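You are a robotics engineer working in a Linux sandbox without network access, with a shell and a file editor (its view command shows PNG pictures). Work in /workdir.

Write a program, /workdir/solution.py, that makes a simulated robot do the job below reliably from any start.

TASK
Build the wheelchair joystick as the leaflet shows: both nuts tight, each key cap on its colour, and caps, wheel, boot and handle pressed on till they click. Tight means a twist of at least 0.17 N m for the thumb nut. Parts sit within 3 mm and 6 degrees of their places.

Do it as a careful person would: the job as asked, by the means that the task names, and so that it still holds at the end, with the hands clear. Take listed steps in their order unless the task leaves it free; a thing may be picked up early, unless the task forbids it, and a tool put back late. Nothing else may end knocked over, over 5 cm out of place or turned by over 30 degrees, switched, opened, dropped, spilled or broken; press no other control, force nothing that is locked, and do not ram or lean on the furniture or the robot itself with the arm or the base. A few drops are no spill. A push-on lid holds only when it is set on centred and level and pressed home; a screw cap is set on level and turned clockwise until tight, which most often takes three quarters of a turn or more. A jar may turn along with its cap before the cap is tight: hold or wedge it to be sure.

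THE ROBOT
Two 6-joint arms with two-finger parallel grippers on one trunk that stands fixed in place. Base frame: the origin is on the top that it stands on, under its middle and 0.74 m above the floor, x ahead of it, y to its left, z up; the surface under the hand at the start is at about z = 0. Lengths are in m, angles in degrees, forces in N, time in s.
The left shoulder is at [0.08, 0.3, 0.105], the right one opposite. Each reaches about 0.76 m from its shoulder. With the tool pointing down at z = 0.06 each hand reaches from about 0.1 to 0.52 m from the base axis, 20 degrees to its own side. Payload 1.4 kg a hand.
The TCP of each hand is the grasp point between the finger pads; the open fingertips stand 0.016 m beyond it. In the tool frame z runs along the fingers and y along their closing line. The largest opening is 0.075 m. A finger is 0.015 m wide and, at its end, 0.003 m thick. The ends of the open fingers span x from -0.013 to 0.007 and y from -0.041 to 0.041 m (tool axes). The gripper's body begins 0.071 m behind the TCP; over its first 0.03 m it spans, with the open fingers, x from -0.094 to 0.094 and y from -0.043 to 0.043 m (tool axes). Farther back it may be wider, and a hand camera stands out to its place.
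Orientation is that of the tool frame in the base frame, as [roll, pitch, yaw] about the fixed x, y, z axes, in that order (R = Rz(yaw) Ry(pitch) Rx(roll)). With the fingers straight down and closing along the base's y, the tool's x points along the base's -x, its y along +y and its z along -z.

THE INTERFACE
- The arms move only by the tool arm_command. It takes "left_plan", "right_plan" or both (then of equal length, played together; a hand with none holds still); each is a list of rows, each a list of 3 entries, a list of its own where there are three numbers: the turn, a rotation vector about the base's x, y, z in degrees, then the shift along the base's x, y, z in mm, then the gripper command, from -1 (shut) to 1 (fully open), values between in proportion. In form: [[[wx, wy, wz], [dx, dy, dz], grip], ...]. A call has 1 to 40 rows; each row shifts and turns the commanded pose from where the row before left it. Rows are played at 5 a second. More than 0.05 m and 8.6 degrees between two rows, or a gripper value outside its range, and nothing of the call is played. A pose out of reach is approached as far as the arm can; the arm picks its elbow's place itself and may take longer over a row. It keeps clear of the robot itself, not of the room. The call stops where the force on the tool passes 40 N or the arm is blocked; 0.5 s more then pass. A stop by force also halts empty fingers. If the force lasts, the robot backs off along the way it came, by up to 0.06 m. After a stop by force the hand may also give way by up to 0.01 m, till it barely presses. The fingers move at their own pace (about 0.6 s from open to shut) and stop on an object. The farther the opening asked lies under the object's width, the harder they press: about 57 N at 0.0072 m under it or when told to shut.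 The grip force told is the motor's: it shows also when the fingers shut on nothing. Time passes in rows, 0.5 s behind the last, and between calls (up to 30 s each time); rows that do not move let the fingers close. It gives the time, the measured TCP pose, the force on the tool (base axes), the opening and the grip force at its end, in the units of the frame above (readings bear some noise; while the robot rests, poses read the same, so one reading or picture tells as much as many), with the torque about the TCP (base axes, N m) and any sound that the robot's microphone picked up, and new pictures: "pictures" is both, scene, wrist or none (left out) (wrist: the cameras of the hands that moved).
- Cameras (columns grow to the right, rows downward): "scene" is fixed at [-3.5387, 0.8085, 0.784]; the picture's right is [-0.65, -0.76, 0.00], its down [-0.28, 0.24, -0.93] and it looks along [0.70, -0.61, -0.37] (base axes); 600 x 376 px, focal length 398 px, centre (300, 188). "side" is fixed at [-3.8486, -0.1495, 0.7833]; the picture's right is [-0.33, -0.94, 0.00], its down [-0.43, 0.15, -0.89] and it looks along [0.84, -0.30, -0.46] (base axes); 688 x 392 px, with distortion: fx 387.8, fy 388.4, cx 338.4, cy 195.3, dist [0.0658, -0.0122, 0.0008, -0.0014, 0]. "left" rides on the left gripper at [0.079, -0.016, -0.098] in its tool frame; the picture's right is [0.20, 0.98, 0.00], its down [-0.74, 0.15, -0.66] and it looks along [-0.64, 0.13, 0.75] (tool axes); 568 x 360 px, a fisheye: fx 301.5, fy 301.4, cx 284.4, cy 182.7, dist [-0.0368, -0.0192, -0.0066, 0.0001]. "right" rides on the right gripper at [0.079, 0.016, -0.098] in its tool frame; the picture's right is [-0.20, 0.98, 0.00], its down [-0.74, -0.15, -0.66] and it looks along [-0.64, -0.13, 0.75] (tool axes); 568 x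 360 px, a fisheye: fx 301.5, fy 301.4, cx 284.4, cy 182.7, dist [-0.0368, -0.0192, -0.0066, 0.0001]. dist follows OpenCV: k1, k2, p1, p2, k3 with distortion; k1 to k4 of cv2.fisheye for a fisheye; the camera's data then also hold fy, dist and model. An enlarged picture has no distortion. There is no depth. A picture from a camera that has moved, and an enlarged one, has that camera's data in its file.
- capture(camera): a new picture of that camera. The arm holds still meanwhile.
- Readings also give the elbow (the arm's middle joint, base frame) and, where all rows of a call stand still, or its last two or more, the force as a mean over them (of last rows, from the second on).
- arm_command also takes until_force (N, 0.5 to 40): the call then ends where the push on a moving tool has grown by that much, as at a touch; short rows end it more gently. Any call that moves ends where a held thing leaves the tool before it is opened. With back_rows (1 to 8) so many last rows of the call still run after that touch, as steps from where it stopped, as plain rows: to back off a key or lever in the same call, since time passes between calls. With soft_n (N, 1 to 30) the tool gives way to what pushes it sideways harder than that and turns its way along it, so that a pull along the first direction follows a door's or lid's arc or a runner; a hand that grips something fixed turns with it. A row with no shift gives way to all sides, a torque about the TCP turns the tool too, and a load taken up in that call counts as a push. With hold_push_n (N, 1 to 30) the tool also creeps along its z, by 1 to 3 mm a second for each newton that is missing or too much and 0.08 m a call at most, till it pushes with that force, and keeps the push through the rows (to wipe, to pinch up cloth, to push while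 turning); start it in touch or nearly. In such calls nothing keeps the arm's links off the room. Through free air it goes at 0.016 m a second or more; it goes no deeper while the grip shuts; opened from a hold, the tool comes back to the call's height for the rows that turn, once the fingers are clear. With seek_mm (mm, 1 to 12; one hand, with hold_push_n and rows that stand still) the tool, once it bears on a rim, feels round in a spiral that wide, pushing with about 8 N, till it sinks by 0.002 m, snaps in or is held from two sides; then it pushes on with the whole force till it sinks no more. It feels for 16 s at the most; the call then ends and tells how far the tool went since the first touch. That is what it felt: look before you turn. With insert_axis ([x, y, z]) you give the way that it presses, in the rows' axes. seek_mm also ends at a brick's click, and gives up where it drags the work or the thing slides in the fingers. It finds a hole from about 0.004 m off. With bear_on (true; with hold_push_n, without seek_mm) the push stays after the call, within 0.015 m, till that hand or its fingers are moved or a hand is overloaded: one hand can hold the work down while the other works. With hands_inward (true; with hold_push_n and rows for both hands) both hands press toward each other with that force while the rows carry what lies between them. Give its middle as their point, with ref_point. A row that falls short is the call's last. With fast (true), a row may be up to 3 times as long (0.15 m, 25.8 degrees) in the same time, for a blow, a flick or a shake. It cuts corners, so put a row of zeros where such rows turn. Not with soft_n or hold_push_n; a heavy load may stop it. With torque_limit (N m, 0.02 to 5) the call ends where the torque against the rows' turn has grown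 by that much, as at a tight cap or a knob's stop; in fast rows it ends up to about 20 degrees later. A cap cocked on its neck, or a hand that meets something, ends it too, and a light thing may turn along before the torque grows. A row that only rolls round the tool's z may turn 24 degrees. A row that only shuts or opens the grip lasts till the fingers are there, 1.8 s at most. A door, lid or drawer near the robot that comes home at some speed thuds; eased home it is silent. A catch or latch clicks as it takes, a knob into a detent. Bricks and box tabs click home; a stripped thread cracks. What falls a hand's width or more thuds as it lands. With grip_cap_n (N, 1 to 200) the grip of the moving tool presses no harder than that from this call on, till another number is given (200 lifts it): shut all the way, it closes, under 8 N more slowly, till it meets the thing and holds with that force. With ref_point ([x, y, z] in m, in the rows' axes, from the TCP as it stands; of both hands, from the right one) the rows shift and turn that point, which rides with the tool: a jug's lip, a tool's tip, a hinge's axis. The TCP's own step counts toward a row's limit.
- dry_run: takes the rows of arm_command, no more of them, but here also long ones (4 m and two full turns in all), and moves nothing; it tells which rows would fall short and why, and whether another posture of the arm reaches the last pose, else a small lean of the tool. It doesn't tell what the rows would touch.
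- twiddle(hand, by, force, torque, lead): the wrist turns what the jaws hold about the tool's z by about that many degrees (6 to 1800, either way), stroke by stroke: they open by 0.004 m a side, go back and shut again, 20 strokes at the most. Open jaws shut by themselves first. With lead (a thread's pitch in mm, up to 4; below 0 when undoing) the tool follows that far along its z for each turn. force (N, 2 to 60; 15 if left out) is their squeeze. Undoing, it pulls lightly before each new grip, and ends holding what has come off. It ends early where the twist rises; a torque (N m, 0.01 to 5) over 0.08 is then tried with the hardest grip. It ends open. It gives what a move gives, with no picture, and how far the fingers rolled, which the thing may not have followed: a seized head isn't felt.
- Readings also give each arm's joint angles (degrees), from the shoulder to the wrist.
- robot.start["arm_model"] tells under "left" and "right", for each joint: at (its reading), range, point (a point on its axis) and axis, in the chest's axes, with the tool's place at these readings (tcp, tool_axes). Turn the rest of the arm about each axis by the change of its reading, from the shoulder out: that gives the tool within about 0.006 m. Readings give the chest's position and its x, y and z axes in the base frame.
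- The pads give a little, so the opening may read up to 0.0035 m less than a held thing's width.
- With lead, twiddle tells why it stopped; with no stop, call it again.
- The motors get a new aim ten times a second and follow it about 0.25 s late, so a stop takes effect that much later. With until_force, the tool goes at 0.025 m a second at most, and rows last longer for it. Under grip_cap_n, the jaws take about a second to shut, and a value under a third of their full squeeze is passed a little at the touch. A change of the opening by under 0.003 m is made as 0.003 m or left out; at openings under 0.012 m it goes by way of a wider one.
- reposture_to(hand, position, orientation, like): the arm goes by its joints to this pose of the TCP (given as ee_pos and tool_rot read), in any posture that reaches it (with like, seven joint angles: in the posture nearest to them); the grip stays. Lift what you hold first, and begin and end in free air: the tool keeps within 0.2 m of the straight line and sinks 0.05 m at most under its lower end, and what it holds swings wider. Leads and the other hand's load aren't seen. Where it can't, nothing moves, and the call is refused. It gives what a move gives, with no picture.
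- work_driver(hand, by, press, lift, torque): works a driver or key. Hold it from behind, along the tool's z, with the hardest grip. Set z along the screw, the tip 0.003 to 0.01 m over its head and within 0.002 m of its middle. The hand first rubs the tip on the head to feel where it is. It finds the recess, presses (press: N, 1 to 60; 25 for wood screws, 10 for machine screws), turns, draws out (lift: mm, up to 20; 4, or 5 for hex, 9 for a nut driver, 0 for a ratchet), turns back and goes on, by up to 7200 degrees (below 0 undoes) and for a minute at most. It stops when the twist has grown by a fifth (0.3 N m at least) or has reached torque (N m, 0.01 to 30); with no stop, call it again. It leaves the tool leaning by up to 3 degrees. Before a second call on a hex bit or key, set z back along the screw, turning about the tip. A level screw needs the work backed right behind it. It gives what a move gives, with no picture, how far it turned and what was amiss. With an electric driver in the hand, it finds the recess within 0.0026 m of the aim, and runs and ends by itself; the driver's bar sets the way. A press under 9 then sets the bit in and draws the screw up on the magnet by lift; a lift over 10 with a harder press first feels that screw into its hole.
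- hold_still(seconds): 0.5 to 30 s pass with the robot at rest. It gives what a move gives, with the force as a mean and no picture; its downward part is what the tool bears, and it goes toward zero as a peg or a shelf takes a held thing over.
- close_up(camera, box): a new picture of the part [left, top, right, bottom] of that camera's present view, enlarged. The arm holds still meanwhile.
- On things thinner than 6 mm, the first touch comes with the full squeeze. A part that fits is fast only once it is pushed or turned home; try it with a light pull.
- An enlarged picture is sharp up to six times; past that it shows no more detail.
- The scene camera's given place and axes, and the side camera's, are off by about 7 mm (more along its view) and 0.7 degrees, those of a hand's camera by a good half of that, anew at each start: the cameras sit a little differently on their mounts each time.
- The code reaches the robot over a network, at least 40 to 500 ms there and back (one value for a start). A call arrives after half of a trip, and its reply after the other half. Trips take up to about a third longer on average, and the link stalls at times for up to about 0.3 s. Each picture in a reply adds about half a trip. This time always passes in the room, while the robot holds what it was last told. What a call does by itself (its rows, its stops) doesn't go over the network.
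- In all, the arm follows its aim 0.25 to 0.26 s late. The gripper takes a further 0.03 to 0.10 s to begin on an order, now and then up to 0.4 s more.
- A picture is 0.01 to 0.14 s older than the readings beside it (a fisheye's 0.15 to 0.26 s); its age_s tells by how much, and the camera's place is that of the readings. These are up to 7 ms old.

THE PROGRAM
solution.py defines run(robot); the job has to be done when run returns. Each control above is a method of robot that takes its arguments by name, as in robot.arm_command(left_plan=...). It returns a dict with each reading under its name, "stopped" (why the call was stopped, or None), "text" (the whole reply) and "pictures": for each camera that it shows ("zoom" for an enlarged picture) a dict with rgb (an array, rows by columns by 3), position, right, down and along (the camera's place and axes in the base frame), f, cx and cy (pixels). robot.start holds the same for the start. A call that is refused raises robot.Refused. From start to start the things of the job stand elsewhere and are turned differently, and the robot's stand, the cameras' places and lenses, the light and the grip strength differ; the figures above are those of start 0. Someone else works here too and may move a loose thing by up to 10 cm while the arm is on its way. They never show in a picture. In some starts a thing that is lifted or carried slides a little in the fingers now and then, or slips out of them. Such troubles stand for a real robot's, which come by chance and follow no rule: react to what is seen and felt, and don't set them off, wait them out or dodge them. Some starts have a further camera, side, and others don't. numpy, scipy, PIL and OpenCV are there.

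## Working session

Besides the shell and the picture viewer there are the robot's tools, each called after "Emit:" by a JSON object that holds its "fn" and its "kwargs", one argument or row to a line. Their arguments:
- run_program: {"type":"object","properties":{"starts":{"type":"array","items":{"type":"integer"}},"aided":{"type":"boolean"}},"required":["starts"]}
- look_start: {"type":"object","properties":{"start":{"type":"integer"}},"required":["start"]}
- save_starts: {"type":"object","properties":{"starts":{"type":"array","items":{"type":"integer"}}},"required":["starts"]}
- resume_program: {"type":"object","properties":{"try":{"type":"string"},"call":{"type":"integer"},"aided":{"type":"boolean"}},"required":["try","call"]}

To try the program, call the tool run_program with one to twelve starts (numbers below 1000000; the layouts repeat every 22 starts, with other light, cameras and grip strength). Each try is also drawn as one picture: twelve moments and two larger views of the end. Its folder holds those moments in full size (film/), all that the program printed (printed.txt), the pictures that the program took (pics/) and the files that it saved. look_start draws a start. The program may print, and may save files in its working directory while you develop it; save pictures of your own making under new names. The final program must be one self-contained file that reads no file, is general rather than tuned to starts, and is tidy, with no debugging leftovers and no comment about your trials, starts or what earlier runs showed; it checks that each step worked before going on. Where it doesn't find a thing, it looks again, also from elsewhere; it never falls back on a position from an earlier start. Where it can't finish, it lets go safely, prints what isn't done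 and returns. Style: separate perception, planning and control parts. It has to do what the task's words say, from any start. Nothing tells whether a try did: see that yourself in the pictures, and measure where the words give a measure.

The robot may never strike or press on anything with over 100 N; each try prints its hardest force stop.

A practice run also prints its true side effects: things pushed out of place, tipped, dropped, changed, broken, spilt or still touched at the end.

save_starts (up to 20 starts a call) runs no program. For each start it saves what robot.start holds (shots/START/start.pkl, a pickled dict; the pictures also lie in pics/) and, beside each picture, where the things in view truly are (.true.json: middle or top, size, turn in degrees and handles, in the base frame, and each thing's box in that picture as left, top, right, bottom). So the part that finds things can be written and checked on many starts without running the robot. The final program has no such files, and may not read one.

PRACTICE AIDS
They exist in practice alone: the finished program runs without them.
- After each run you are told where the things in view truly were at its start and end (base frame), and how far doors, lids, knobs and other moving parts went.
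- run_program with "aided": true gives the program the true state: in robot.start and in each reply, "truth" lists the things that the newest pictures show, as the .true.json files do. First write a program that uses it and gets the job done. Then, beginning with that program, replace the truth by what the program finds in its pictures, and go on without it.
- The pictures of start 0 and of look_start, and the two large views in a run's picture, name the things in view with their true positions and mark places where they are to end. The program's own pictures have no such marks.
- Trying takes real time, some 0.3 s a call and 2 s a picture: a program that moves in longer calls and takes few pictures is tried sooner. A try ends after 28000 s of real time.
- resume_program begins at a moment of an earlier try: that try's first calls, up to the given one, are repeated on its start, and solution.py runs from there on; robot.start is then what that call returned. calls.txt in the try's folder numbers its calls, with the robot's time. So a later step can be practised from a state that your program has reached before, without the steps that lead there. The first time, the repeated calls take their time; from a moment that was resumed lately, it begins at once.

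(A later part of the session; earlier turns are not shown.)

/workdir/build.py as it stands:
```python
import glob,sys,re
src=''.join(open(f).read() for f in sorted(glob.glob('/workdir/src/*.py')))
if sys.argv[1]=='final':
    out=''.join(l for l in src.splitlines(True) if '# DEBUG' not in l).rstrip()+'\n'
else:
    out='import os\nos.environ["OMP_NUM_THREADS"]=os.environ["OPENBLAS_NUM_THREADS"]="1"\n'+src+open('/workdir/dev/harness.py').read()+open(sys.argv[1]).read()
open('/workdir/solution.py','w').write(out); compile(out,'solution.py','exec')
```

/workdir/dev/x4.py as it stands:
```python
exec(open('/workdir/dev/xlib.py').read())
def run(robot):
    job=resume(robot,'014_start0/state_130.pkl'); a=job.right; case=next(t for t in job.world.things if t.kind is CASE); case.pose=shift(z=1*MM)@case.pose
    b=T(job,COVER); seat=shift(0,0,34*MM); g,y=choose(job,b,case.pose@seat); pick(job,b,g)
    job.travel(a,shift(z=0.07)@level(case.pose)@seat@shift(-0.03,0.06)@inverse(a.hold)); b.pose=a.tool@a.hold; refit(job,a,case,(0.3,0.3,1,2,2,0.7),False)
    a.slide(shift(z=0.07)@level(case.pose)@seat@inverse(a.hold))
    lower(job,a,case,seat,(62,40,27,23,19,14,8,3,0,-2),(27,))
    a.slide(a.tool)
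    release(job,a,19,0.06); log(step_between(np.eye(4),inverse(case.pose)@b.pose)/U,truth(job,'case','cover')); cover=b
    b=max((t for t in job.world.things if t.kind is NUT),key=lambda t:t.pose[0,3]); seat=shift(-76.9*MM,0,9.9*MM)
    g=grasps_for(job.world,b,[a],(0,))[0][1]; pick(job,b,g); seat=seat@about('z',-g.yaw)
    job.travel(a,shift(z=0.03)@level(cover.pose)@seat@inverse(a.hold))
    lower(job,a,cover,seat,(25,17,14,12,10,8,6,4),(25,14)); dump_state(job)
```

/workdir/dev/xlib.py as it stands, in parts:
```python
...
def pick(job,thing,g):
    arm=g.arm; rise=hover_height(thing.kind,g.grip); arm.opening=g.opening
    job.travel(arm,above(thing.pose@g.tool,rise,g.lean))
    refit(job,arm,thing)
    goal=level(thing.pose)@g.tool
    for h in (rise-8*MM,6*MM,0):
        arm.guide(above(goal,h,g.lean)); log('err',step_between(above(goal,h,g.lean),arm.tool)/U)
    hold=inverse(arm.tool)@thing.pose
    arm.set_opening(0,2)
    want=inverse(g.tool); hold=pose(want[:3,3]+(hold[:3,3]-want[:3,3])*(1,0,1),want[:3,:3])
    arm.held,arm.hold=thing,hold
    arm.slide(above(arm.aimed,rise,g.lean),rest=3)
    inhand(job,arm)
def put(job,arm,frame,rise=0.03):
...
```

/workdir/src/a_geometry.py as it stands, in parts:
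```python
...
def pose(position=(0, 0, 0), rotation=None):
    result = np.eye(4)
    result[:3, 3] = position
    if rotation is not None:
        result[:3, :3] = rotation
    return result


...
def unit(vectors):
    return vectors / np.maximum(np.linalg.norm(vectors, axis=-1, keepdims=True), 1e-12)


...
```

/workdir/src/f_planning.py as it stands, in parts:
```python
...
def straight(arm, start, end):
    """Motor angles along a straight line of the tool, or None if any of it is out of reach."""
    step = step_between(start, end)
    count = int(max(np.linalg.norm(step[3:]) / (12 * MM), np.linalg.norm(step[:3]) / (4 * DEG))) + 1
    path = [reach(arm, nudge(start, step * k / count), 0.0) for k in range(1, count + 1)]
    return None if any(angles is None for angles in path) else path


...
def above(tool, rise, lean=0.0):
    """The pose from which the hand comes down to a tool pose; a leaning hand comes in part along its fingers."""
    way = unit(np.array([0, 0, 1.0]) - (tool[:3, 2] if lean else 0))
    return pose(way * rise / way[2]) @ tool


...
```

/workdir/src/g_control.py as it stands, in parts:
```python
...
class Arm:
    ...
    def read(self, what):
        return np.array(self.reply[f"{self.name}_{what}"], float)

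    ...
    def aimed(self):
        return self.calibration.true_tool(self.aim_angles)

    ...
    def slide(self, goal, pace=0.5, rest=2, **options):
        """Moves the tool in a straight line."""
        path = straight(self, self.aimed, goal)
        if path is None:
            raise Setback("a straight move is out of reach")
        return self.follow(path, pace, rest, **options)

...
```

```bash
cd /workdir && cat src/b_arm_model.py src/c_pictures.py
```

```text
DOWN = pose(rotation=np.diag([-1.0, 1.0, -1.0]))


class Linkage:
    """An arm's joints: base turn, shoulder, elbow, wrist pitch, wrist sway and roll, all in radians."""

    def __init__(self, model, chest):
        point, axis = np.array(model["point"]) + chest, np.array(model["axis"])
        tool = pose(np.array(model["tcp"]) + chest, square_up(np.array(model["tool_axes"]).T))
        self.base = np.array([point[0, 0], point[0, 1], point[1, 2]])
        self.shoulder = np.linalg.norm(point[1] - self.base)
        self.upper, self.fore = np.linalg.norm(point[3] - point[1]), np.linalg.norm(point[4] - point[3])
        self.crank = (model["at"][1] + model["at"][3]) * DEG - np.arccos((point[4, 2] - point[3, 2]) / self.fore)
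        along = unit(np.cross(axis[4], axis[5]))
        drop = along * ((point[5] - point[4]) @ along)
        self.drop = np.linalg.norm(drop)
        self.wrist = apply(inverse(tool), point[4] + drop) * (1, 0, 1)
        limits = np.array(model["range"])[[0, 1, 3, 4, 5, 6]]
        limits[0] = np.sort(limits[0] * np.sign(axis[0, 2]))
        limits[4] -= 90
        self.limits = limits * DEG

    def joints(self, angles):
        """The tool's pose, and a point on and the direction of each joint's axis."""
        heading = turn((0, 0, angles[0]))
        pitches = np.cumsum(angles[1:4]) - (0, self.crank, 0)
        links = np.c_[np.sin(pitches), np.zeros(3), np.cos(pitches)] * [[self.upper], [self.fore], [self.drop]]
        points = self.base + np.cumsum(np.r_[[(0, 0, 0), (self.shoulder, 0, 0)], links, [(0, 0, 0)]], 0) @ heading.T
        pitched = heading @ turn((0, pitches[2] - np.pi, 0))
        rotation = pitched @ turn((angles[4], 0, 0)) @ DOWN[:3, :3] @ turn((0, 0, angles[5]))
        axes = np.array([(0, 0, 1), heading[:, 1], heading[:, 1], heading[:, 1], pitched[:, 0], rotation[:, 2]])
        return pose(points[5] - rotation @ self.wrist, rotation), points, axes

    def tool(self, angles):
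        return self.joints(angles)[0]

    def angles(self, tool):
        """The joint angles for a tool pose, or None if it is too far away. Joint limits are not heeded."""
        wrist = apply(tool, self.wrist) - self.base
        heading = np.arctan2(wrist[1], wrist[0])
        local = turn((0, 0, -heading)) @ tool[:3, :3]
        sway, pitch = np.arcsin(np.clip(local[1, 2], -1, 1)), np.arctan2(-local[0, 2], -local[2, 2])
        roll = np.arctan2(local[1, 0], local[1, 1])
        out = np.hypot(wrist[0], wrist[1]) - self.shoulder + self.drop * np.sin(pitch)
        up = wrist[2] + self.drop * np.cos(pitch)
        cosine = (out ** 2 + up ** 2 - self.upper ** 2 - self.fore ** 2) / (2 * self.upper * self.fore)
        if abs(cosine) > 0.995:
            return None
        bend = np.arccos(cosine)
        shoulder = np.arctan2(out, up) - np.arctan2(self.fore * np.sin(bend), self.upper + self.fore * cosine)
        return np.array([heading, shoulder, bend + self.crank, pitch + np.pi - shoulder - bend - self.crank, sway, roll])

    def loads(self, angles):
        """A rough measure of the weight that each joint bears, in N m."""
        tool, points, axes = self.joints(angles)
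        centres = np.r_[(points[1:4] + points[2:5]) / 2, [apply(tool, (-0.035, 0, -0.12))]]
        weights = np.array([12.0, 9.0, 6.0, 9.0])[:, None] * (0, 0, -1)
        return np.array([axis @ np.cross(centres[first:] - point, weights[first:]).sum(0)
                         for point, axis, first in zip(points, axes, (0, 0, 1, 2, 3, 3))])


class Calibration:
    """How an arm truly stands for given motor readings: joint offsets, sag, the lean of its foot, the camera's seat."""

    SAG = np.array([0.0, 0.05, 0.15, 0.6, 1.1, 0.0]) * DEG
    SPREAD = np.r_[np.full(6, 2.5 * DEG), np.array([0.001, 0.08, 0.12, 0.4, 0.6, 0.001]) * DEG,
                   np.repeat([0.3 * DEG, 1.5 * MM], 3)]
    SHARED_SPREAD = np.r_[np.zeros(12), 1.5 * DEG, 1.5 * DEG, 0, 0, 0, 5 * MM]

    def __init__(self, linkage, mount):
        self.linkage = linkage
        self.told_mount = self.mount = self.seen_mount = mount
        self.mount_information = np.diag(np.repeat([0.4 * DEG, 4 * MM], 3) ** -2)
        self.values, self.foot = np.zeros(18), np.eye(4)
        self.table_colour = None

    def adjust(self, step):
        self.values, self.mount = self.values + step[:18], nudge(self.mount, step[18:])
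        self.foot = nudge(np.eye(4), self.values[12:])

    def error(self, angles):
        return self.values[:6] + (self.SAG + self.values[6:12]) * self.linkage.loads(angles)

    def true_tool(self, angles):
        return self.foot @ self.linkage.tool(angles + self.error(angles))

    def motor_angles(self, tool):
        """The motor angles that bring the true tool to a pose, or None."""
        angles = self.linkage.angles(inverse(self.foot) @ tool)
        return None if angles is None else angles - self.error(angles - self.values[:6])

    def angles_of(self, picture):
        return self.linkage.angles(picture.told @ inverse(self.told_mount))

    def place(self, picture):
        picture.camera = self.true_tool(self.angles_of(picture)) @ self.mount

    def camera_slopes(self, angles, play):
        """The camera's pose, and how it moves with the values and with its seat."""
        tool, points, axes = self.linkage.joints(angles + self.error(angles) + play)
        camera = tool @ self.mount
        joints = np.c_[axes, np.cross(axes, camera[:3, 3] - points)].T
        return self.foot @ camera, np.c_[joints, joints * self.linkage.loads(angles), carried(camera[:3, 3]),
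                                         np.kron(np.eye(2), tool[:3, :3])]


# ======================================================================================================================
# Perception: pictures, and fitting a model's outline to them
# ======================================================================================================================

OPPONENT = np.array([[1, 1, 1], [4.5, -4.5, 0], [-2.25, -2.25, 4.5]], np.float32) / 3


class Picture:
    """A hand camera's picture. Its camera pose is the best known one; 'told' is the one from the motors."""

    def __init__(self, data):
        self.rgb = data["rgb"]
        self.size = np.array(self.rgb.shape[1::-1])
        self.focal = np.array([data["f"], data.get("fy", data["f"])])
        self.middle = np.array([data["cx"], data["cy"]]) - 0.5
        self.fisheye = np.r_[data["dist"][::-1], 1] if data.get("model") == "fisheye" else None
        self.told = pose(data["position"], square_up(np.array([data["right"], data["down"], data["along"]]).T))
        self.camera = self.told
        self.calibration = self.table_colour = self.told_tool = self.opening = None

    def colours(self):
        """Brightness, redness and blueness relative to the table top."""
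        return (self.rgb / self.table_colour).astype(np.float32) @ OPPONENT.T

    @property
    def tool(self):
        return self.camera @ inverse(self.calibration.mount)

    @property
    def hand(self):
        return hand_model(round(self.opening / MM)), self.tool

    def pixels(self, points):
        local = apply(inverse(self.camera), np.atleast_2d(points))
        off = np.maximum(np.hypot(local[:, 0], local[:, 1]), 1e-12)
        angle = np.minimum(np.arctan2(off, local[:, 2]), 1.35)
        radius = np.tan(angle) if self.fisheye is None else angle * np.polyval(self.fisheye, angle ** 2)
        return local[:, :2] * (radius / off)[:, None] * self.focal + self.middle

    def local_rays(self, pixels):
        flat = (np.atleast_2d(pixels) - self.middle) / self.focal
        radius = np.maximum(np.hypot(flat[:, 0], flat[:, 1]), 1e-12)
        angle = np.arctan(radius)
        if self.fisheye is not None:
            for _ in range(8):
                angle = np.minimum(radius / np.polyval(self.fisheye, angle ** 2), 1.35)
        return np.c_[flat * (np.sin(angle) / radius)[:, None], np.cos(angle)]

    def rays(self, pixels):
        return self.local_rays(pixels) @ self.camera[:3, :3].T

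    def on_level(self, pixels, height):
        """Where the pixels' rays meet a level plane."""
        rays = self.rays(pixels)
        return self.camera[:3, 3] + rays * (height - self.camera[2, 3]) / np.minimum(rays[:, 2:], -1e-3)

    def inside(self, pixels, margin=2.0):
        result = np.all((pixels > margin) & (pixels < self.size - 1 - margin), axis=1)
        if self.fisheye is not None:
            result &= np.linalg.norm((pixels - self.middle) / self.focal, axis=1) < 0.9
        return result

    def sample(self, pixels):
        grid = np.asarray(pixels, np.float32).reshape(len(pixels), -1, 2)
        values = cv2.remap(self.colours, grid, None, cv2.INTER_LINEAR, borderMode=cv2.BORDER_REPLICATE)
        return values.reshape(*np.shape(pixels)[:-1], 3)

    def scale_at(self, point):
        """Pixels per metre at a point."""
        return self.focal[0] / np.linalg.norm(point - self.camera[:3, 3])


def first_hits(scene, eye, rays):
    """For each ray: the distance, the colour and the identity of the first piece that it meets, or of the table."""
    depth = np.full(len(rays), np.inf)
    colour = np.tile(TABLE, (len(rays), 1))
    identity = np.zeros(len(rays), np.int64)
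    for pieces, frame in scene:
        local_eye, local_rays = apply(inverse(frame), eye), rays @ frame[:3, :3]
        for piece in pieces:
            reach = piece.hit(local_eye, local_rays)
            nearer = reach < depth
            depth[nearer], colour[nearer], identity[nearer] = reach[nearer], piece.colour, id(piece)
    return depth, colour, identity


def visible_outline(picture, pieces, frame, others, spacing=4.0):
    """Outline points that can be seen: place, direction, outward picture normal and expected colour step."""
    eye = picture.camera[:3, 3]
    rows = []
    for piece in (piece for piece in pieces if piece.traced):
        starts, ends = (apply(frame, corners) for corners in piece.outline(apply(inverse(frame), eye)))
        lengths = np.linalg.norm(picture.pixels(ends) - picture.pixels(starts), axis=1)
        bounds = np.cumsum(np.minimum(lengths, 2000))
        marks = np.arange(spacing / 2, bounds[-1] if len(bounds) else 0, spacing)
        if len(marks):
            edge = np.searchsorted(bounds, marks)
            share = (bounds[edge] - marks) / np.minimum(lengths, 2000)[edge]
            rows.append((starts[edge] + share[:, None] * (ends - starts)[edge], unit(ends - starts)[edge],
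                         np.tile(apply(frame, piece.centre), (len(marks), 1)),
                         np.tile(piece.colour, (len(marks), 1))))
    if not rows:
        return (np.zeros((0, 3)),) * 4
    points, directions, centres, own = (np.concatenate(column) for column in zip(*rows))
    keep = picture.inside(picture.pixels(points), 4)
    points, directions, centres, own = points[keep], directions[keep], centres[keep], own[keep]
    outward = unit(np.cross(directions, points - eye))
    outward *= np.sign(np.sum(outward * (points - centres), axis=1))[:, None]
    reach = np.linalg.norm(points - eye, axis=1)
    margin = np.maximum(1.5 * reach / picture.focal[0], 0.5 * MM)[:, None]
    scene = [(pieces, frame)] + list(others)
    depth_in, colour_in, _ = first_hits(scene, eye, unit(points - outward * margin - eye))
    depth_out, colour_out, _ = first_hits(scene, eye, unit(points + outward * margin - eye))
    step = (colour_out - own) @ OPPONENT.T
    seen = (np.abs(colour_in - own).sum(1) < 0.2) & (np.linalg.norm(step, axis=1) > 0.17)
    seen &= (depth_in > reach - 8 * MM) & (depth_out > reach - 2.5 * margin[:, 0])
    return points[seen], directions[seen], outward[seen], step[seen]


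def find_edges(picture, points, directions, outward, steps, search):
    """Looks across the outline for the expected colour step. Gives the edge's rays and which were found."""
    pixels = picture.pixels(points)
    along = unit(picture.pixels(points + directions * 1e-4) - pixels)
    normal = along[:, ::-1] * (1, -1)
    normal *= np.sign(np.sum(normal * (picture.pixels(points + outward * 1e-4) - pixels), axis=1))[:, None]
    span = max(search * picture.scale_at(points.mean(0)), 2.5)
    pitch = max(0.5, span / 30)
    offsets = np.arange(-span - 3, span + 3 + pitch, pitch)
    lines = pixels[:, None] + normal[:, None] * offsets[:, None]
    colours = sum(picture.sample(lines + along[:, None] * side) for side in (-1.3, 0, 1.3)) / 3
    profile = np.einsum("nkc,nc->nk", colours, steps / np.sum(steps ** 2, axis=1, keepdims=True))
    blur = max(0.9, 0.13 * MM * picture.scale_at(points.mean(0)), pitch) / pitch
    slope = gaussian_filter1d(profile, blur, axis=1, order=1, mode="nearest") * blur * 2.5
    peaks = (slope[:, 1:-1] >= slope[:, :-2]) & (slope[:, 1:-1] > slope[:, 2:]) & (np.abs(offsets[1:-1]) <= span)
    merit = np.where(peaks, np.minimum(slope[:, 1:-1], 0.6) * (1 - 0.5 * (offsets[1:-1] / span) ** 2), 0)
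    best, rows = merit.argmax(1) + 1, np.arange(len(points))
    before, top, after = slope[rows, best - 1], slope[rows, best], slope[rows, best + 1]
    offset = offsets[best] + pitch * np.clip((after - before) / np.maximum(4 * top - 2 * before - 2 * after, 1e-9),
                                             -0.5, 0.5)
    return picture.rays(pixels + normal * offset[:, None]), merit.max(1) > 0.11


class Fit:
    """A fitted pose, the share of its visible outline that lies on edges, and what the edges tell of the pose."""

    def __init__(self, frame, support, length, information):
        self.pose, self.support, self.length, self.information = frame, support, length, information

    def good(self, support=0.6, length=15 * MM):
        return self.support >= support and self.length >= length


def fit_outline(pictures, pieces, prior, spread, others=(), searches=(4 * MM, 2 * MM, 1 * MM, 0.6 * MM), axes=None):
    """Moves a model from its prior pose till its outline lies on the pictures' edges.

    spread holds the prior's deviations: three turns in degrees and three shifts in millimetres, along axes.
    """
    basis = np.kron(np.eye(2), np.eye(3) if axes is None else axes[:3, :3])
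    stiffness = basis @ np.diag((np.array(spread, float) * np.repeat([DEG, MM], 3)) ** -2) @ basis.T
    frame, fit = prior, Fit(prior, 0.0, 0.0, np.zeros((6, 6)))
    for search in searches:
        rows, expected = [], 0.0
        for picture in pictures:
            points, directions, outward, steps = visible_outline(picture, pieces, frame, others)
            if len(points) >= 4:
                rays, found = find_edges(picture, points, directions, outward, steps, search)
                eye = picture.camera[:3, 3]
                pixel = np.linalg.norm(points - eye, axis=1) / picture.focal[0]
                expected += 4 * pixel.sum()
                rows.append(np.c_[apply(inverse(frame), points), unit(np.cross(directions, rays)),
                                  np.tile(eye, (len(points), 1)), pixel][found])
        if sum(map(len, rows)) < 4:
            return Fit(frame, 0.0, 0.0, np.zeros((6, 6)))
        local, normals, eyes, pixel = np.split(np.concatenate(rows), [3, 6, 9], axis=1)
        pixel = pixel[:, 0]
        noise = 0.08 * MM + 0.3 * pixel
        for width in (1.0, 0.6, 0.35, 0.25, 0.2):
            points = apply(frame, local)
            errors = np.sum((points - eyes) * normals, axis=1)
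            slopes = np.c_[np.cross(points - frame[:3, 3], normals), normals]
            share = 1 / (1 + (errors / np.maximum(search * width, 1.3 * noise)) ** 2) ** 2
            weights = share * np.minimum(4 * pixel / (4 * MM), 0.5) / noise ** 2
            information = slopes.T @ (slopes * weights[:, None])
            pull = slopes.T @ (weights * errors) + stiffness @ step_between(prior, frame)
            frame = nudge(frame, -np.linalg.solve(information + stiffness, pull))
        length = 4 * pixel[np.abs(errors) < 0.25 * MM + 0.7 * pixel].sum()
        fit = Fit(frame, length / expected, length, information)
    return fit
```

```bash
cd /workdir && cat src/e_finding.py src/e_world.py src/f_planning.py
```

```text
# ======================================================================================================================
# Perception: finding the parts
# ======================================================================================================================

CELL = 2.5 * MM
WORK_AREA = np.array([(-0.06, -0.86), (0.74, 0.6)])


class Thing:
    def __init__(self, kind, frame):
        self.kind, self.pose = kind, frame
        self.built = False

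    @property
    def body(self):
        return self.kind.pieces, self.pose

    @property
    def middle(self):
        return apply(self.pose, (self.kind.low + self.kind.high) / 2)

    def covers(self, points, margin=0.0):
        """Which points lie in the thing's box, widened by a margin."""
        local = apply(inverse(self.pose), points)
        return np.all((local > self.kind.low - margin) & (local < self.kind.high + margin), axis=-1)


class Chart:
    """The table as a set of pictures shows it, drawn from above on a grid."""

    def __init__(self, pictures, blinds, area=WORK_AREA):
        self.pictures, self.low = pictures, area[0]
        self.places = np.stack(np.meshgrid(*(np.arange(a, b, CELL) for a, b in area.T), indexing="ij"), axis=-1)
        self.clear = [self.clear_view(picture, blinds) for picture in pictures]
        self.levels = {}

    @staticmethod
    def clear_view(picture, blinds):
        """A coarse mask of the pixels that show neither the hand nor one of the blinds."""
        grid = np.mgrid[2:picture.size[0]:4, 2:picture.size[1]:4].T
        pixels = grid.reshape(-1, 2)
        depth = first_hits([picture.hand, *blinds], picture.camera[:3, 3], picture.rays(pixels))[0]
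        mask = (np.isinf(depth) & picture.inside(pixels, 0)).reshape(grid.shape[:2]).astype(np.uint8)
        return cv2.erode(mask, np.ones((3, 3))) > 0

    def samples(self, height):
        """For each picture: the cells that it shows at a height, their colours, and how much they count."""
        places = np.c_[self.places.reshape(-1, 2), np.full(self.places[..., 0].size, height)]
        for picture, clear in zip(self.pictures, self.clear):
            eye = picture.camera[:3, 3]
            squares = np.sum((places - eye) ** 2, axis=1)
            cells = np.flatnonzero(squares < (2.3 * (eye[2] - height)) ** 2)
            pixels = picture.pixels(places[cells])
            keep = picture.inside(pixels)
            cells, pixels = cells[keep], pixels[keep].round().astype(int)
            keep = clear[np.minimum(pixels[:, 1] // 4, len(clear) - 1), np.minimum(pixels[:, 0] // 4, len(clear.T) - 1)]
            cells, pixels = cells[keep], pixels[keep]
            yield cells, picture.colours[pixels[:, 1], pixels[:, 0]], (0.06 / squares[cells]) ** 2

    def level(self, height):
        """Each cell's mean colour at a height; cells that no picture shows look like bare table."""
        if height not in self.levels:
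            total, weight = np.zeros((self.places[..., 0].size, 3)), np.full((self.places[..., 0].size, 1), 1e-6)
            for cells, colours, weights in self.samples(height):
                total[cells] += (colours - OPPONENT @ TABLE) * weights[:, None]
                weight[cells, 0] += weights
            self.levels[height] = (total / weight).reshape(*self.places.shape[:2], 3).astype(np.float32)
        return self.levels[height]

    def bare(self):
        """Which cells were seen as bare table, and which were seen at all."""
        votes, views = np.zeros((2, self.places[..., 0].size))
        for cells, colours, _ in self.samples(0.0):
            votes[cells] += (colours[:, 0] > 0.6) & (np.abs(colours[:, 1:]).max(1) < 0.2)
            views[cells] += 1
        return (votes > 0.3 * views).reshape(self.places.shape[:2]), (views > 0).reshape(self.places.shape[:2])

    def candidates(self, kind, count):
        """The poses at which the chart looks most like a part, each with its likeness."""
        stride = 2 if kind.high[0] > 0.015 else 1
        image = cv2.blur(self.level(kind.level), (stride, stride))[::stride, ::stride]
        layers = cv2.split(image)
        energy = sum(layer ** 2 for layer in layers)
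        best, best_yaw = np.full(energy.shape, -9.0), np.zeros(energy.shape)
        colours, weights = top_view(kind, stride * CELL)
        for yaw in np.arange(0, max(kind.period, 1), 7.5 if kind.long else 18):
            spin = cv2.getRotationMatrix2D((len(weights) // 2,) * 2, float(yaw), 1)
            pattern, mask = (cv2.warpAffine(layer, spin, weights.shape) for layer in (colours, weights))
            mask /= mask.sum()
            pattern -= np.tensordot(mask, pattern, 2)
            shared = sum(cv2.filter2D(layer, -1, pattern[..., c] * mask) for c, layer in enumerate(layers))
            variance = cv2.filter2D(energy, -1, mask) - sum(cv2.filter2D(layer, -1, mask) ** 2 for layer in layers)
            likeness = (2 * shared - variance) / np.sum(pattern ** 2 * mask[..., None])
            best_yaw[likeness > best] = yaw
            best = np.maximum(best, likeness)
        peaks = np.argwhere((best == cv2.dilate(best, np.ones((9, 9)))) & (best > 0.15))
        peaks = sorted(map(tuple, peaks), key=lambda peak: -best[peak])[:count]
        return [(flat_pose(*self.places[::stride, ::stride][peak], best_yaw[peak]), best[peak]) for peak in peaks]


@functools.lru_cache(maxsize=None)
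def top_view(kind, cell):
    """A part's colours from above as they differ from the table's, and weights for it and for a ring round it."""
    half = int(np.linalg.norm(kind.corners[:, :2], axis=1).max() / cell) + 8
    side = (np.arange(4 * (2 * half + 1)) - 1.5 - 4 * half) * cell / 4
    places = np.stack(np.meshgrid(side, side, [0], indexing="ij"), axis=-1).reshape(-1, 3)
    pieces = [piece for piece in kind.pieces if piece.points[:, 2].min() < kind.level + 8 * MM]
    eye = np.array([0, 0, 5.0])
    depth, colours, _ = first_hits([(pieces, np.eye(4))], eye, unit(places - eye))
    layers = np.c_[(colours - TABLE) @ OPPONENT.T, np.isfinite(depth)].astype(np.float32)
    layers = cv2.resize(layers.reshape(len(side), len(side), 4), (2 * half + 1,) * 2, interpolation=cv2.INTER_AREA)
    inside = layers[..., 3]
    gap = 1 + int(kind.level / (7 * MM))
    outer, inner = (cv2.dilate(inside, cv2.getStructuringElement(cv2.MORPH_ELLIPSE, (2 * k + 1,) * 2))
                    for k in (gap + 3, gap))
    return cv2.GaussianBlur(layers[..., :3], (0, 0), 0.8), inside + (outer - inner) * inside.sum() / (outer - inner).sum()


def best_views(pictures, frame, kind, count):
    """The nearest pictures that show a part."""
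    points = apply(frame, np.r_[kind.box * 0.6, [(kind.low + kind.high) / 2]])
    rated = []
    for picture in pictures:
        eye = picture.camera[:3, 3]
        seen = picture.inside(picture.pixels(points), 6) & np.isinf(first_hits([picture.hand], eye, unit(points - eye))[0])
        if seen.mean() > 0.5 and np.linalg.norm(points[-1] - eye) < 0.6:
            rated.append((np.linalg.norm(points[-1] - eye) / seen.mean(), picture))
    return [picture for _, picture in sorted(rated, key=lambda entry: entry[0])[:count]]


def verify(pictures, kind, frame, others):
    """Fits a part near a rough pose, and turned end for end if that may be so."""
    views = best_views(pictures, frame, kind, 5)
    starts = [frame, nudge(frame, (0, 0, np.pi, 0, 0, 0))] if kind.period == 360 else [frame]
    searches = np.array([16, 12, 9, 6, 4, 3, 2, 1.5][0 if kind.high[2] > 0.03 else 3:]) * MM
    fits = [fit_outline(views, kind.pieces, start, (0.5, 0.5, 8, 8, 8, 3), others, searches) for start in starts]
    return max(fits, key=lambda fit: fit.length)


def find(chart, kinds, known):
    """The best supported sighting of a part, in any of its ways to rest, that is none of the known things."""
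    best = (0.9, None)
    for kind in kinds:
        for frame, likeness in chart.candidates(kind, 6):
            if likeness + 0.9 <= best[0] or any(thing.covers((*frame[:2, 3], thing.middle[2])) for thing in known):
                continue
            fit = verify(chart.pictures, kind, frame, [thing.body for thing in known])
            log("   candidate", kind.name, frame[:3, 3] / MM, likeness, fit.support, fit.length / MM, fit.pose[2, 3] / MM)  # DEBUG
            if fit.good(0.35) and likeness + fit.support > best[0]:
                best = likeness + fit.support, Thing(kind, fit.pose)
    return best[1]


def rest_on_table(thing, pictures, others):
    """Fits a thing again now that the table's height is known well."""
    views = best_views(pictures, thing.pose, thing.kind, 6)
    place = thing.pose[:3, 3]
    if views:
        place = views[0].on_level(views[0].pixels(place), 0.0)[0]
    thing.pose = fit_outline(views, thing.kind.pieces, flat_pose(*place[:2], yaw_of(thing.pose)),
                             (0.05, 0.05, 5, 4, 4, 0.3), others, np.array([4, 3, 2, 1.5]) * MM).pose


def anchors_of(things, pictures):
    """Points of known height on the parts, with the ray to them in every picture that shows them well."""
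    anchors = []
    for thing in things:
        kind, others = thing.kind, [other.body for other in things if other is not thing]
        ends = (-0.06, 0.06) if kind.long else (0.0,)
        marks = np.array([(x, 0, kind.level) for x in ends])
        rays = [[] for _ in marks]
        for picture in best_views(pictures, thing.pose, kind, 12):
            fit = fit_outline([picture], kind.pieces, thing.pose, (0.2, 0.2, 0.3, 1.5, 1.5, 0.5), others,
                              np.array([2, 1.5, 1]) * MM)
            for mark, own in zip(apply(fit.pose, marks), rays):
                if fit.good(0.7, 25 * MM) and picture.inside(picture.pixels(mark), 12)[0]:
                    own.append((pictures.index(picture), unit(apply(inverse(picture.camera), mark))))
        anchors += [((*mark[:2], kind.level), own) for mark, own in zip(apply(thing.pose, marks), rays) if len(own) > 1]
    return anchors


class World:
    """What is known of the table top."""

    def __init__(self, arms):
        self.arms, self.things = arms, []
        post = [Piece(lathe([(55, 0), (55, 600)], sides=12), DARK, False)]
        self.mast = (post, np.eye(4))
        self.pedestals = {arm.name: ([Piece(lathe([(38, 0), (50, 85), (50, 125), (35, 160)], sides=12), DARK, False)],
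                                     shift(*arm.linkage.base[:2])) for arm in arms}
        self.leaflet = []
        self.places = self.bare = None

    @property
    def fixtures(self):
        return [self.mast, *self.pedestals.values(), *self.leaflet]

    def bodies(self, *but):
        return [thing.body for thing in self.things if thing not in but]

    def obstacles(self, arm, ignore=()):
        others = [(hand_model(round(OPEN / MM)), other.tool) for other in self.arms if other is not arm]
        return self.fixtures + others + self.bodies(arm.held, *ignore)

    def footprint(self, thing, margin=0.0):
        return thing.covers(np.dstack([self.places, np.full(self.places.shape[:2], thing.middle[2])]), margin)

    def learn_table(self, chart):
        """Notes where the table top is bare but for the parts."""
        bare, seen = chart.bare()
        self.places = chart.places
        for thing in self.things:
            bare |= self.footprint(thing, 6 * MM + 0.7 * min(thing.kind.high[2], 0.04)) & seen
        self.bare = cv2.medianBlur(bare.astype(np.uint8), 5) > 0

    def free_space(self, ignore=()):
        """A function that tells how far points on the table are from anything on it and from its edge."""
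        free = self.bare.copy()
        for thing in self.things:
            if thing not in ignore:
                free &= ~self.footprint(thing)
        room = cv2.distanceTransform(np.pad(free, 1).astype(np.uint8), cv2.DIST_L2, 5) * CELL

        def room_at(points):
            cells = np.clip((points[..., :2] - self.places[0, 0]) / CELL + 1.5, 0, np.array(room.shape) - 1).astype(int)
            return room[cells[..., 0], cells[..., 1]]

        return room_at


def find_leaflet(landmarks):
    """The leaning leaflet, as a wedge that surely holds it, from the landmarks printed on it."""
    points = landmarks[(landmarks[:, 2] > 0.015) & (landmarks[:, 2] < 0.28) & (landmarks[:, 0] > 0.1)
                       & (np.linalg.norm(landmarks[:, :2], axis=1) < 1.0)]
    lean, best = np.tan(LEAFLET_LEAN * DEG), (12, None)
    for yaw in np.arange(0, 360, 0.5):
        local = apply(about("z", -yaw), points)
        depth = local[:, 1] - lean * local[:, 2]
        together = np.abs(depth - depth[:, None]) < 6 * MM
        count = (together & (depth > 0.1)).sum(1)
        if len(points) and count.max() > best[0]:
            on = together[count.argmax()]
            best = count.max(), (yaw, np.median(depth[on]), np.sort(local[on, 0]))
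    if best[1] is None:
        return []
    yaw, depth, sideways = best[1]
    middle = np.median(sideways)
    sideways = sideways[np.abs(sideways - middle) < 0.75 * LEAFLET_WIDTH]
    low, high = sideways[1] - 0.01, sideways[-2] + 0.01
    ends = np.array([min(low, high - LEAFLET_WIDTH), max(high, low + LEAFLET_WIDTH)]) / MM
    wedge = Piece([(x, y, z) for x in ends for y, z in ((-3, 0), (133, 268), (196, 0))], PALE, False)
    return [([wedge], about("z", yaw) @ shift(y=depth))]


# ======================================================================================================================
# Planning: where a hand can be, and how it gets there
# ======================================================================================================================

TRAVEL_HEIGHT = 0.15


def stance(arm, bearing, radius, height, lean=0.0, sway=0.0, roll=0.0):
    """A tool pose round an arm's base. The bearing counts toward the other arm; the lean is outward."""
    inward = -np.sign(arm.linkage.base[1])
    return (flat_pose(*arm.linkage.base[:2], bearing * inward, height) @ shift(radius) @ about("y", -lean)
            @ about("x", sway) @ DOWN @ about("z", roll))


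def reach(arm, tool, margin=2.0):
    """The motor angles for a tool pose, or None if a joint would come near its end or the elbow near straight."""
    angles = arm.calibration.motor_angles(tool)
    if angles is None or angles[2] < arm.linkage.crank + (7 + 3 * margin) * DEG:
        return None
    low, high = arm.linkage.limits.T
    return angles if np.all((angles > low + margin * DEG) & (angles < high - margin * DEG)) else None


def straight(arm, start, end):
    """Motor angles along a straight line of the tool, or None if any of it is out of reach."""
    step = step_between(start, end)
    count = int(max(np.linalg.norm(step[3:]) / (12 * MM), np.linalg.norm(step[:3]) / (4 * DEG))) + 1
    path = [reach(arm, nudge(start, step * k / count), 0.0) for k in range(1, count + 1)]
    return None if any(angles is None for angles in path) else path


def least_gap(points, obstacles):
    middle = points.mean(0)
    size = np.linalg.norm(points - middle, axis=1).max()
    least = 0.05
    for pieces, frame in obstacles:
        local, centre = apply(inverse(frame), points), apply(inverse(frame), middle)
        for piece in pieces:
            if np.linalg.norm(centre - piece.centre) - piece.radius - size < least:
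                near = local[np.linalg.norm(local - piece.centre, axis=1) < piece.radius + least]
                if len(near):
                    least = min(least, piece.gap(near).min())
    return least


def clearance(world, arm, angles, points, ignore=()):
    """How far the arm, and these points that ride with its tool, are from everything but the table."""
    tool, joints, _ = arm.linkage.joints(angles + arm.calibration.error(angles))
    tool, joints = arm.calibration.foot @ tool, apply(arm.calibration.foot, joints)
    obstacles = world.obstacles(arm, ignore)
    links = np.r_[np.linspace(joints[2], joints[3], 6), [joints[4], apply(tool, (-0.044, 0, -0.125))]]
    fixed = [(pieces, frame) for pieces, frame in obstacles if pieces is not world.pedestals[arm.name][0]]
    limbs = min(min(piece.gap(apply(inverse(frame), links)).min() for piece in pieces) for pieces, frame in fixed
                if len(pieces) == 1)
    return min(least_gap(apply(tool, points), obstacles), limbs - 0.045)


def raised(arm, tool):
    """The highest pose straight above the tool's that the arm reaches, up to the height for travel."""
    best = tool
    for rise in np.arange(0.01, TRAVEL_HEIGHT - tool[2, 3] + 0.005, 0.01):
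        if reach(arm, shift(z=rise) @ tool) is None:
            break
        best = shift(z=rise) @ tool
    return best


def way_out(world, arm, margin):
    """Motor angles that take a hand which stands right by the leaflet along the sheet, away from its middle."""
    points = arm.outline_points()
    for (wedge,), frame in world.leaflet:
        side = np.sign(apply(inverse(frame), arm.aimed[:3, 3])[0] - wedge.centre[0])
        for length in np.arange(0, 0.25, 0.02):
            goal = pose(frame[:3, 0] * side * length) @ arm.aimed
            if least_gap(apply(goal, points), world.leaflet) > margin:
                return straight(arm, arm.aimed, goal) if length else None
    return None


def routes(world, arm, goal, margin=15 * MM):
    """Paths of motor angles that take the tool up, over everything and down to the goal, the better ones first."""
    start = arm.aimed
    top, over = raised(arm, start), raised(arm, goal)
    up, down = straight(arm, start, top) or [arm.aim_angles], straight(arm, over, goal)
    first, last = up[-1], reach(arm, over, 0.5)
    if down is None or last is None:
        return
    ways = [[first, last]]
    for swing, (radius, height, lean) in itertools.product((0, 25, -25), ((0.22, 0.15, 5), (0.16, 0.21, 22))):
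        hub = arm.linkage.angles(stance(arm, 0, radius, height, lean))
        ways.append([first, *(np.r_[end[0] + swing * DEG, hub[1:5], end[5]] for end in (first, last)), last])
    points, tight = arm.outline_points(), []
    for way in ways:
        path = [angles for a, b in zip(way, way[1:])
                for angles in np.linspace(a, b, 2 + int(np.abs(b - a).max() / (4 * DEG)))[1:]]
        gaps = [min(clearance(world, arm, angles, points),
                    apply(arm.calibration.true_tool(angles), points)[:, 2].min() - 10 * MM) for angles in path]
        if min(gaps) >= margin:
            yield up + path + down
        elif min(gaps) > 1 * MM:
            tight.append((np.mean(np.minimum(gaps, margin)) + min(gaps), up + path + down))
    yield from (path for _, path in sorted(tight, key=lambda entry: -entry[0]))


HOVER = 16 * MM
LEANS = (0, 12, 22, 32)


class Grasp:
    """A way for an arm to take a thing: the tool's pose in the thing's frame, and the fingers' opening."""

    def __init__(self, arm, grip, yaw, lean):
        self.arm, self.grip, self.yaw, self.lean = arm, grip, yaw, lean
        self.tool = grip.tool(yaw, lean)
        self.opening = min(grip.width + 22 * MM, OPEN)


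def above(tool, rise, lean=0.0):
    """The pose from which the hand comes down to a tool pose; a leaning hand comes in part along its fingers."""
    way = unit(np.array([0, 0, 1.0]) - (tool[:3, 2] if lean else 0))
    return pose(way * rise / way[2]) @ tool


def hover_height(kind, grip):
    return kind.high[2] - grip.tips[2] + HOVER


def hand_room(world, arm, tool, opening, rise, lean=0.0, ignore=()):
    """The least clearance of a hand that comes down to a pose; negative if it cannot get there."""
    points = hand_points(opening)
    stages = [reach(arm, above(tool, height, lean)) for height in (0, rise / 3, rise)]
    if any(angles is None for angles in stages):
        return -1.0
    body = apply(tool, points[points[:, 2] < -20 * MM])[:, 2].min() - 4 * MM
    return min(body, *(clearance(world, arm, angles, points, ignore) for angles in stages))


def grasp_cost(world, thing, grasp, frame):
    """What speaks against taking a thing, or setting it down, in this way at a place; infinite if it cannot be done."""
    tool, rise = frame @ grasp.tool, hover_height(thing.kind, grasp.grip)
    room = hand_room(world, grasp.arm, tool, grasp.opening, rise, grasp.lean, [thing])
    if room < 2.5 * MM:
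        return np.inf
    angles = reach(grasp.arm, tool)
    return (3 * max(1 - room / (14 * MM), 0) ** 2 + abs(grasp.lean) / 25 + (angles[5] / (130 * DEG)) ** 2
            + 0.3 * thing.kind.grips.index(grasp.grip) + 2 * max(1 - (angles[2] - grasp.arm.linkage.crank) / (35 * DEG), 0))


def grasps_for(world, thing, arms, leans=LEANS):
    """The possible grasps of a thing where it stands, each with its cost, the best first."""
    rated = []
    for arm, grip, lean in itertools.product(arms, thing.kind.grips, leans):
        for yaw, narrower in itertools.product(grip.yaws, (0, 10 * MM)):
            grasp = Grasp(arm, grip, yaw, lean)
            grasp.opening -= narrower
            if narrower and rated and rated[-1][0] < 1:
                continue
            rated.append((grasp_cost(world, thing, grasp, thing.pose) + narrower / (15 * MM), grasp))
    return sorted((entry for entry in rated if entry[0] < np.inf), key=lambda entry: entry[0])
```

```bash
cd /workdir && cat src/d_calibration.py; python3 build.py dev/x4.py
```

```text
# ======================================================================================================================
# Perception: calibrating the arms from what their cameras see of the room
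# ======================================================================================================================

def features(picture, hand):
    """Rays and descriptors of the picture's landmarks, leaving out those on the hand itself."""
    grey = cv2.cvtColor(picture.rgb, cv2.COLOR_RGB2GRAY)
    keys, descriptors = cv2.SIFT_create(900, contrastThreshold=0.012).detectAndCompute(grey, None)
    if not keys:
        return np.zeros((0, 3)), np.zeros((0, 128), np.float32)
    pixels = np.array([key.pt for key in keys]) - 0.25
    keep = picture.inside(pixels, 5)
    for offset in ((-8, 4), (8, 4), (0, 10)):
        keep &= np.isinf(first_hits([hand], picture.camera[:3, 3], picture.rays(pixels + offset))[0])
    return picture.local_rays(pixels[keep]), np.sqrt(descriptors / descriptors.sum(1, keepdims=True))[keep]


def matches(one, other):
    """The pairs of landmarks that two pictures share."""
    if min(len(one.marks), len(other.marks)) < 10:
        return []
    likeness = one.descriptors @ other.descriptors.T
    second, best = np.partition(likeness, -2, axis=1)[:, -2:].T
    i = np.flatnonzero(1 - best < 0.56 * (1 - second))
    j = likeness.argmax(1)[i]
    planes = unit(np.cross(other.camera[:3, 3] - one.camera[:3, 3], one.marks[i] @ one.camera[:3, :3].T))
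    likely = np.abs(np.sum(planes * (other.marks[j] @ other.camera[:3, :3].T), axis=1)) < 0.15
    i, j = i[likely], j[likely]
    if len(i) < 10:
        return []
    flat = [marks[:, :2] / marks[:, 2:] for marks in (one.marks[i], other.marks[j])]
    agreed = cv2.findEssentialMat(*flat, np.eye(3), cv2.RANSAC, 0.99, 0.003, 100)[1]
    return [] if agreed is None or agreed.sum() < 10 else np.c_[i, j][agreed[:, 0] > 0]


def tracks(pictures):
    """Landmarks seen in three pictures or more: their rough places, and (picture, landmark, ray) per sighting."""
    first = np.cumsum([0] + [len(picture.marks) for picture in pictures])
    pairs = [(0, 0)]
    for a, b in itertools.combinations(range(len(pictures)), 2):
        pairs += [(first[a] + i, first[b] + j) for i, j in matches(pictures[a], pictures[b])]
    graph = sparse.coo_matrix((np.ones(len(pairs)), np.transpose(pairs)), shape=(first[-1], first[-1]))
    label = connected_components(graph, directed=False)[1]
    view = np.repeat(np.arange(len(pictures)), np.diff(first))
    marks = np.concatenate([picture.marks for picture in pictures])
    cameras = np.array([picture.camera for picture in pictures])
    points, sightings = [], []
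    for members in (np.flatnonzero(label == k) for k in np.flatnonzero(np.bincount(label) >= 3)):
        eyes = cameras[view[members], :3, 3]
        rays = np.einsum("nij,nj->ni", cameras[view[members], :3, :3], marks[members])
        across = np.eye(3) - rays[:, :, None] * rays[:, None]
        point = np.linalg.solve(across.sum(0) + 1e-9 * np.eye(3), np.einsum("nij,nj->i", across, eyes))
        reach = np.linalg.norm(point - eyes, axis=1)
        if (len(set(view[members])) == len(members) and 0.15 < reach.min() < 1.2
                and np.linalg.norm(unit(point - eyes) - rays, axis=1).max() < 0.12):
            sightings += [(view[k], len(points), *marks[k]) for k in members]
            points.append(point)
    return np.reshape(points, (-1, 3)), np.reshape(sightings, (-1, 5))


def block_rows(blocks, columns, count):
    """A sparse matrix with one block in each block row."""
    shape = (len(blocks) * blocks.shape[1], count * blocks.shape[2])
    return sparse.bsr_matrix((blocks, columns, np.arange(len(blocks) + 1)), shape=shape).tocsr()


def calibrate(pictures, anchors=()):
    """Adjusts the arms' calibrations and the landmarks till all sightings agree. Gives the well-fixed landmarks.

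    Anchors are further landmarks whose height is known: each a point and its (picture, ray) sightings.
    """
    points, sightings = tracks(pictures)
    if len(points) < 25:
        raise Setback("too few landmarks in view to calibrate the arms")
    free = len(points)
    for point, rays in anchors:
        sightings = np.r_[sightings, [(view, len(points), *ray) for view, ray in rays]]
        points = np.r_[points, [point]]
    heights, anchored = points[:, 2].copy(), (np.arange(len(points)) >= free) / (0.2 * MM) ** 2
    view, mark = sightings[:, :2].T.astype(int)
    arms = list(dict.fromkeys(picture.calibration for picture in pictures))
    angles = [picture.calibration.angles_of(picture) for picture in pictures]
    play, shared = np.zeros((len(pictures), 6)), 24 * len(arms)
    spread = block_diag(*(block_diag(np.diag(arm.SPREAD ** 2), np.linalg.inv(arm.mount_information)) for arm in arms))
    spread += np.kron(np.ones((len(arms), len(arms))), np.diag(np.r_[Calibration.SHARED_SPREAD, np.zeros(6)] ** 2))
    stiffness = block_diag(np.linalg.inv(spread), np.eye(play.size) / (0.1 * DEG) ** 2)
    for round_ in range(20):
        slopes = np.zeros((len(pictures), 6, len(stiffness)))
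        for k, picture in enumerate(pictures):
            picture.camera, own = picture.calibration.camera_slopes(angles[k], play[k])
            first = 24 * arms.index(picture.calibration)
            slopes[k, :, first:first + 24], slopes[k, :, shared + 6 * k:shared + 6 * k + 6] = own, own[:, :6]
        slopes = slopes.reshape(play.size, -1)
        cameras = np.array([picture.camera for picture in pictures])[view]
        rays = np.einsum("nij,nj->ni", cameras[:, :3, :3], sightings[:, 2:])
        offsets = points[mark] - cameras[:, :3, 3]
        errors = np.linalg.norm(unit(offsets) - rays, axis=1)
        weights = np.where(mark < free, 1 / 0.0015, 1 / 0.0008)
        weights = weights / np.sqrt(1 + (errors / max(0.0023, 0.1 * 0.6 ** round_)) ** 2)
        across = np.eye(3) - unit(offsets)[:, :, None] * unit(offsets)[:, None]
        across /= np.linalg.norm(offsets, axis=1)[:, None, None]
        by_view = block_rows(np.concatenate([cross_matrices(rays), -across], 2) * weights[:, None, None], view,
                             len(pictures))
        by_point = block_rows(across * weights[:, None, None], mark, len(points))
        residual = ((unit(offsets) - rays) * weights[:, None]).ravel()
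        firmness = np.tile(10 * np.eye(3), (len(points), 1, 1))
        np.add.at(firmness, mark, across @ across * weights[:, None, None] ** 2)
        blur = np.sqrt(np.trace(np.linalg.inv(firmness), axis1=1, axis2=2))
        firmness[:, 2, 2] += anchored
        point_pull = by_point.T @ residual + np.outer(anchored * (points[:, 2] - heights), (0, 0, 1)).ravel()
        give = block_rows(np.linalg.inv(firmness), np.arange(len(points)), len(points))
        coupling = by_view.T @ by_point
        information = slopes.T @ (by_view.T @ by_view - coupling @ give @ coupling.T).toarray() @ slopes + stiffness
        state = np.r_[np.ravel([np.r_[arm.values, step_between(arm.seen_mount, arm.mount)] for arm in arms]),
                      play.ravel()]
        pull = slopes.T @ (by_view.T @ residual - coupling @ (give @ point_pull)) + stiffness @ state
        step = -np.linalg.solve(information, pull)
        points = points - (give @ (point_pull + coupling.T @ (slopes @ step))).reshape(-1, 3)
        play += step[shared:].reshape(-1, 6)
        for arm, own in zip(arms, step[:shared].reshape(-1, 24)):
            arm.adjust(own)
    calibrate.debug = (np.linalg.inv(information), errors[mark >= free], play)  # DEBUG
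    return points[(blur < 12 * MM) & (np.bincount(mark, errors < 0.004) >= 3)]


def learn_hand(calibration, pictures):
    """Learns from pictures with open fingers where the camera sits on its hand, and notes their landmarks."""
    mounts = [inverse(picture.told_tool) @ picture.told for picture in pictures]
    calibration.told_mount = nudge(mounts[0], np.median([step_between(mounts[0], mount) for mount in mounts], 0))
    calibration.mount = calibration.seen_mount = calibration.told_mount
    learn_table_colour(calibration, pictures)
    hand = hand_model(round(OPEN / MM))
    typical = copy.copy(pictures[0])
    typical.camera = calibration.told_mount
    typical.colours = np.percentile([picture.colours for picture in pictures], 60, axis=0).astype(np.float32)
    fits = [fit_outline([typical], hand, shift(x * MM, y * MM), (0.01, 0.01, 0.01, 6, 6, 6),
                        searches=np.array([6, 4, 3, 2, 1]) * MM) for x in (-5, 0, 5) for y in (-4, 4)]
    fit = max(fits, key=lambda fit: fit.support)
    log("fingers", fit.pose[:3, 3] / MM, fit.support)  # DEBUG
    if fit.good():
        calibration.mount = calibration.seen_mount = inverse(fit.pose) @ calibration.told_mount
        at_fingers = carried(-calibration.mount[:3, 3])
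        calibration.mount_information = at_fingers.T @ np.diag(np.repeat([0.35 * DEG, 0.6 * MM], 3) ** -2) @ at_fingers
    for picture in pictures:
        calibration.place(picture)
        picture.marks, picture.descriptors = features(picture, (hand, picture.tool))


def tint(rgb):
    return np.log(rgb[..., ::2] + 4.0) - np.log(rgb[..., 1:2] + 4.0)


def learn_table_colour(calibration, pictures):
    """Most of what lies straight below the camera is bare table: that gives its hue for this camera."""
    samples = []
    for picture in pictures:
        calibration.place(picture)
        pixels = np.mgrid[8:picture.size[0]:8, 8:picture.size[1]:8].reshape(2, -1).T
        pixels = pixels[picture.inside(pixels) & (picture.rays(pixels)[:, 2] < -0.8)]
        samples.append(picture.rgb[pixels[:, 1], pixels[:, 0]])
    calibration.table_colour = np.median(np.concatenate(samples), axis=0)
    for picture in pictures:
        weigh_light(picture)


def weigh_light(picture):
    """Notes how bright the table top is in this picture, since the exposure changes."""
    usual = picture.calibration.table_colour
    rgb = cv2.blur(picture.rgb, (5, 5))[::5, ::5].reshape(-1, 3)
    bare = rgb[(np.abs(tint(rgb) - tint(usual)).max(1) < 0.05) & (rgb[:, 1] > 0.3 * np.percentile(rgb[:, 1], 95))]
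    picture.table_colour = np.median(bare, axis=0) if len(bare) > 0.03 * len(rgb) else 1.3 * usual
```

Emit:
{"fn": "resume_program", "kwargs": {
  "try": "014_start0",
  "call": 130,
  "aided": true
}}

```text
start 0: the program crashed; ended at 280 s after 7 calls; force stops 0; side effects: jp cover is still touched; picture: runs/016_start0/film.png
truly, at the start (base frame, m): joystick case middle [0.325, -0.176, 0.028], turned -42.0 degrees; stick unit middle [0.326, 0.008, 0.043], turned -148.0 degrees; circuit board middle [0.197, -0.264, 0.01], turned -77.0 degrees; joystick cover middle [0.17, 0.143, 0.01], turned 47.0 degrees; thumb nut middle [0.382, -0.024, 0.007], turned 34.0 degrees; key cap middle [0.542, -0.228, 0.006], turned -103.0 degrees; key cap middle [0.278, -0.427, 0.006], turned 45.0 degrees; key cap middle [0.234, -0.186, 0.006], turned -28.0 degrees; speed wheel middle [0.341, -0.057, 0.008], turned -101.0 degrees; rubber boot middle [0.424, -0.304, 0.013], turned 68.0 degrees; stick handle middle [0.522, -0.163, 0.014], turned -64.0 degrees; calculator middle [0.24, 0.382, 0.01], turned -53.0 degrees; joystick leaflet middle [0.555, 0.013, 0.133], turned -47.0 degrees
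truly, at the end (base frame, m): joystick case middle [0.271, -0.527, 0.028], turned -49.0 degrees; joystick cover middle [0.17, 0.144, 0.01], turned 47.0 degrees; thumb nut middle [0.382, -0.024, 0.007], turned 34.0 degrees; speed wheel middle [0.341, -0.057, 0.008], turned -101.0 degrees; stick handle middle [0.522, -0.163, 0.014], turned -64.0 degrees; calculator middle [0.24, 0.382, 0.01], turned -53.0 degrees; joystick leaflet middle [0.555, 0.013, 0.133], turned -47.0 degrees
Traceback (most recent call last):
  File "solution.py", line 1486, in run
    b=T(job,COVER); seat=shift(0,0,34*MM); g,y=choose(job,b,case.pose@seat); pick(job,b,g)
                                                                             ~~~~^^^^^^^^^
  File "<string>", line 28, in pick
  File "solution.py", line 1309, in slide
    raise Setback("a straight move is out of reach")
<run_path>.Setback: a straight move is out of reach
```

```bash
cd /workdir && python3 - <<'E'
s=open('dev/xlib.py').read()
s=s.replace("    arm.slide(above(arm.aimed,rise,g.lean),rest=3)\n    inhand","    lift(arm,rise,g.lean)\n    inhand")
s+='''
def lift(arm,rise,lean=0):
    inward=unit((arm.linkage.base-arm.aimed[:3,3])*(1,1,0))
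    for d in np.arange(0,0.06,0.005):
        goal=pose(inward*d)@above(arm.aimed,rise,lean)
        if straight(arm,arm.aimed,goal): return arm.slide(goal,rest=3)
'''
open('dev/xlib.py','w').write(s)
E
python3 build.py dev/x4.py
```

```text
(no output)
```

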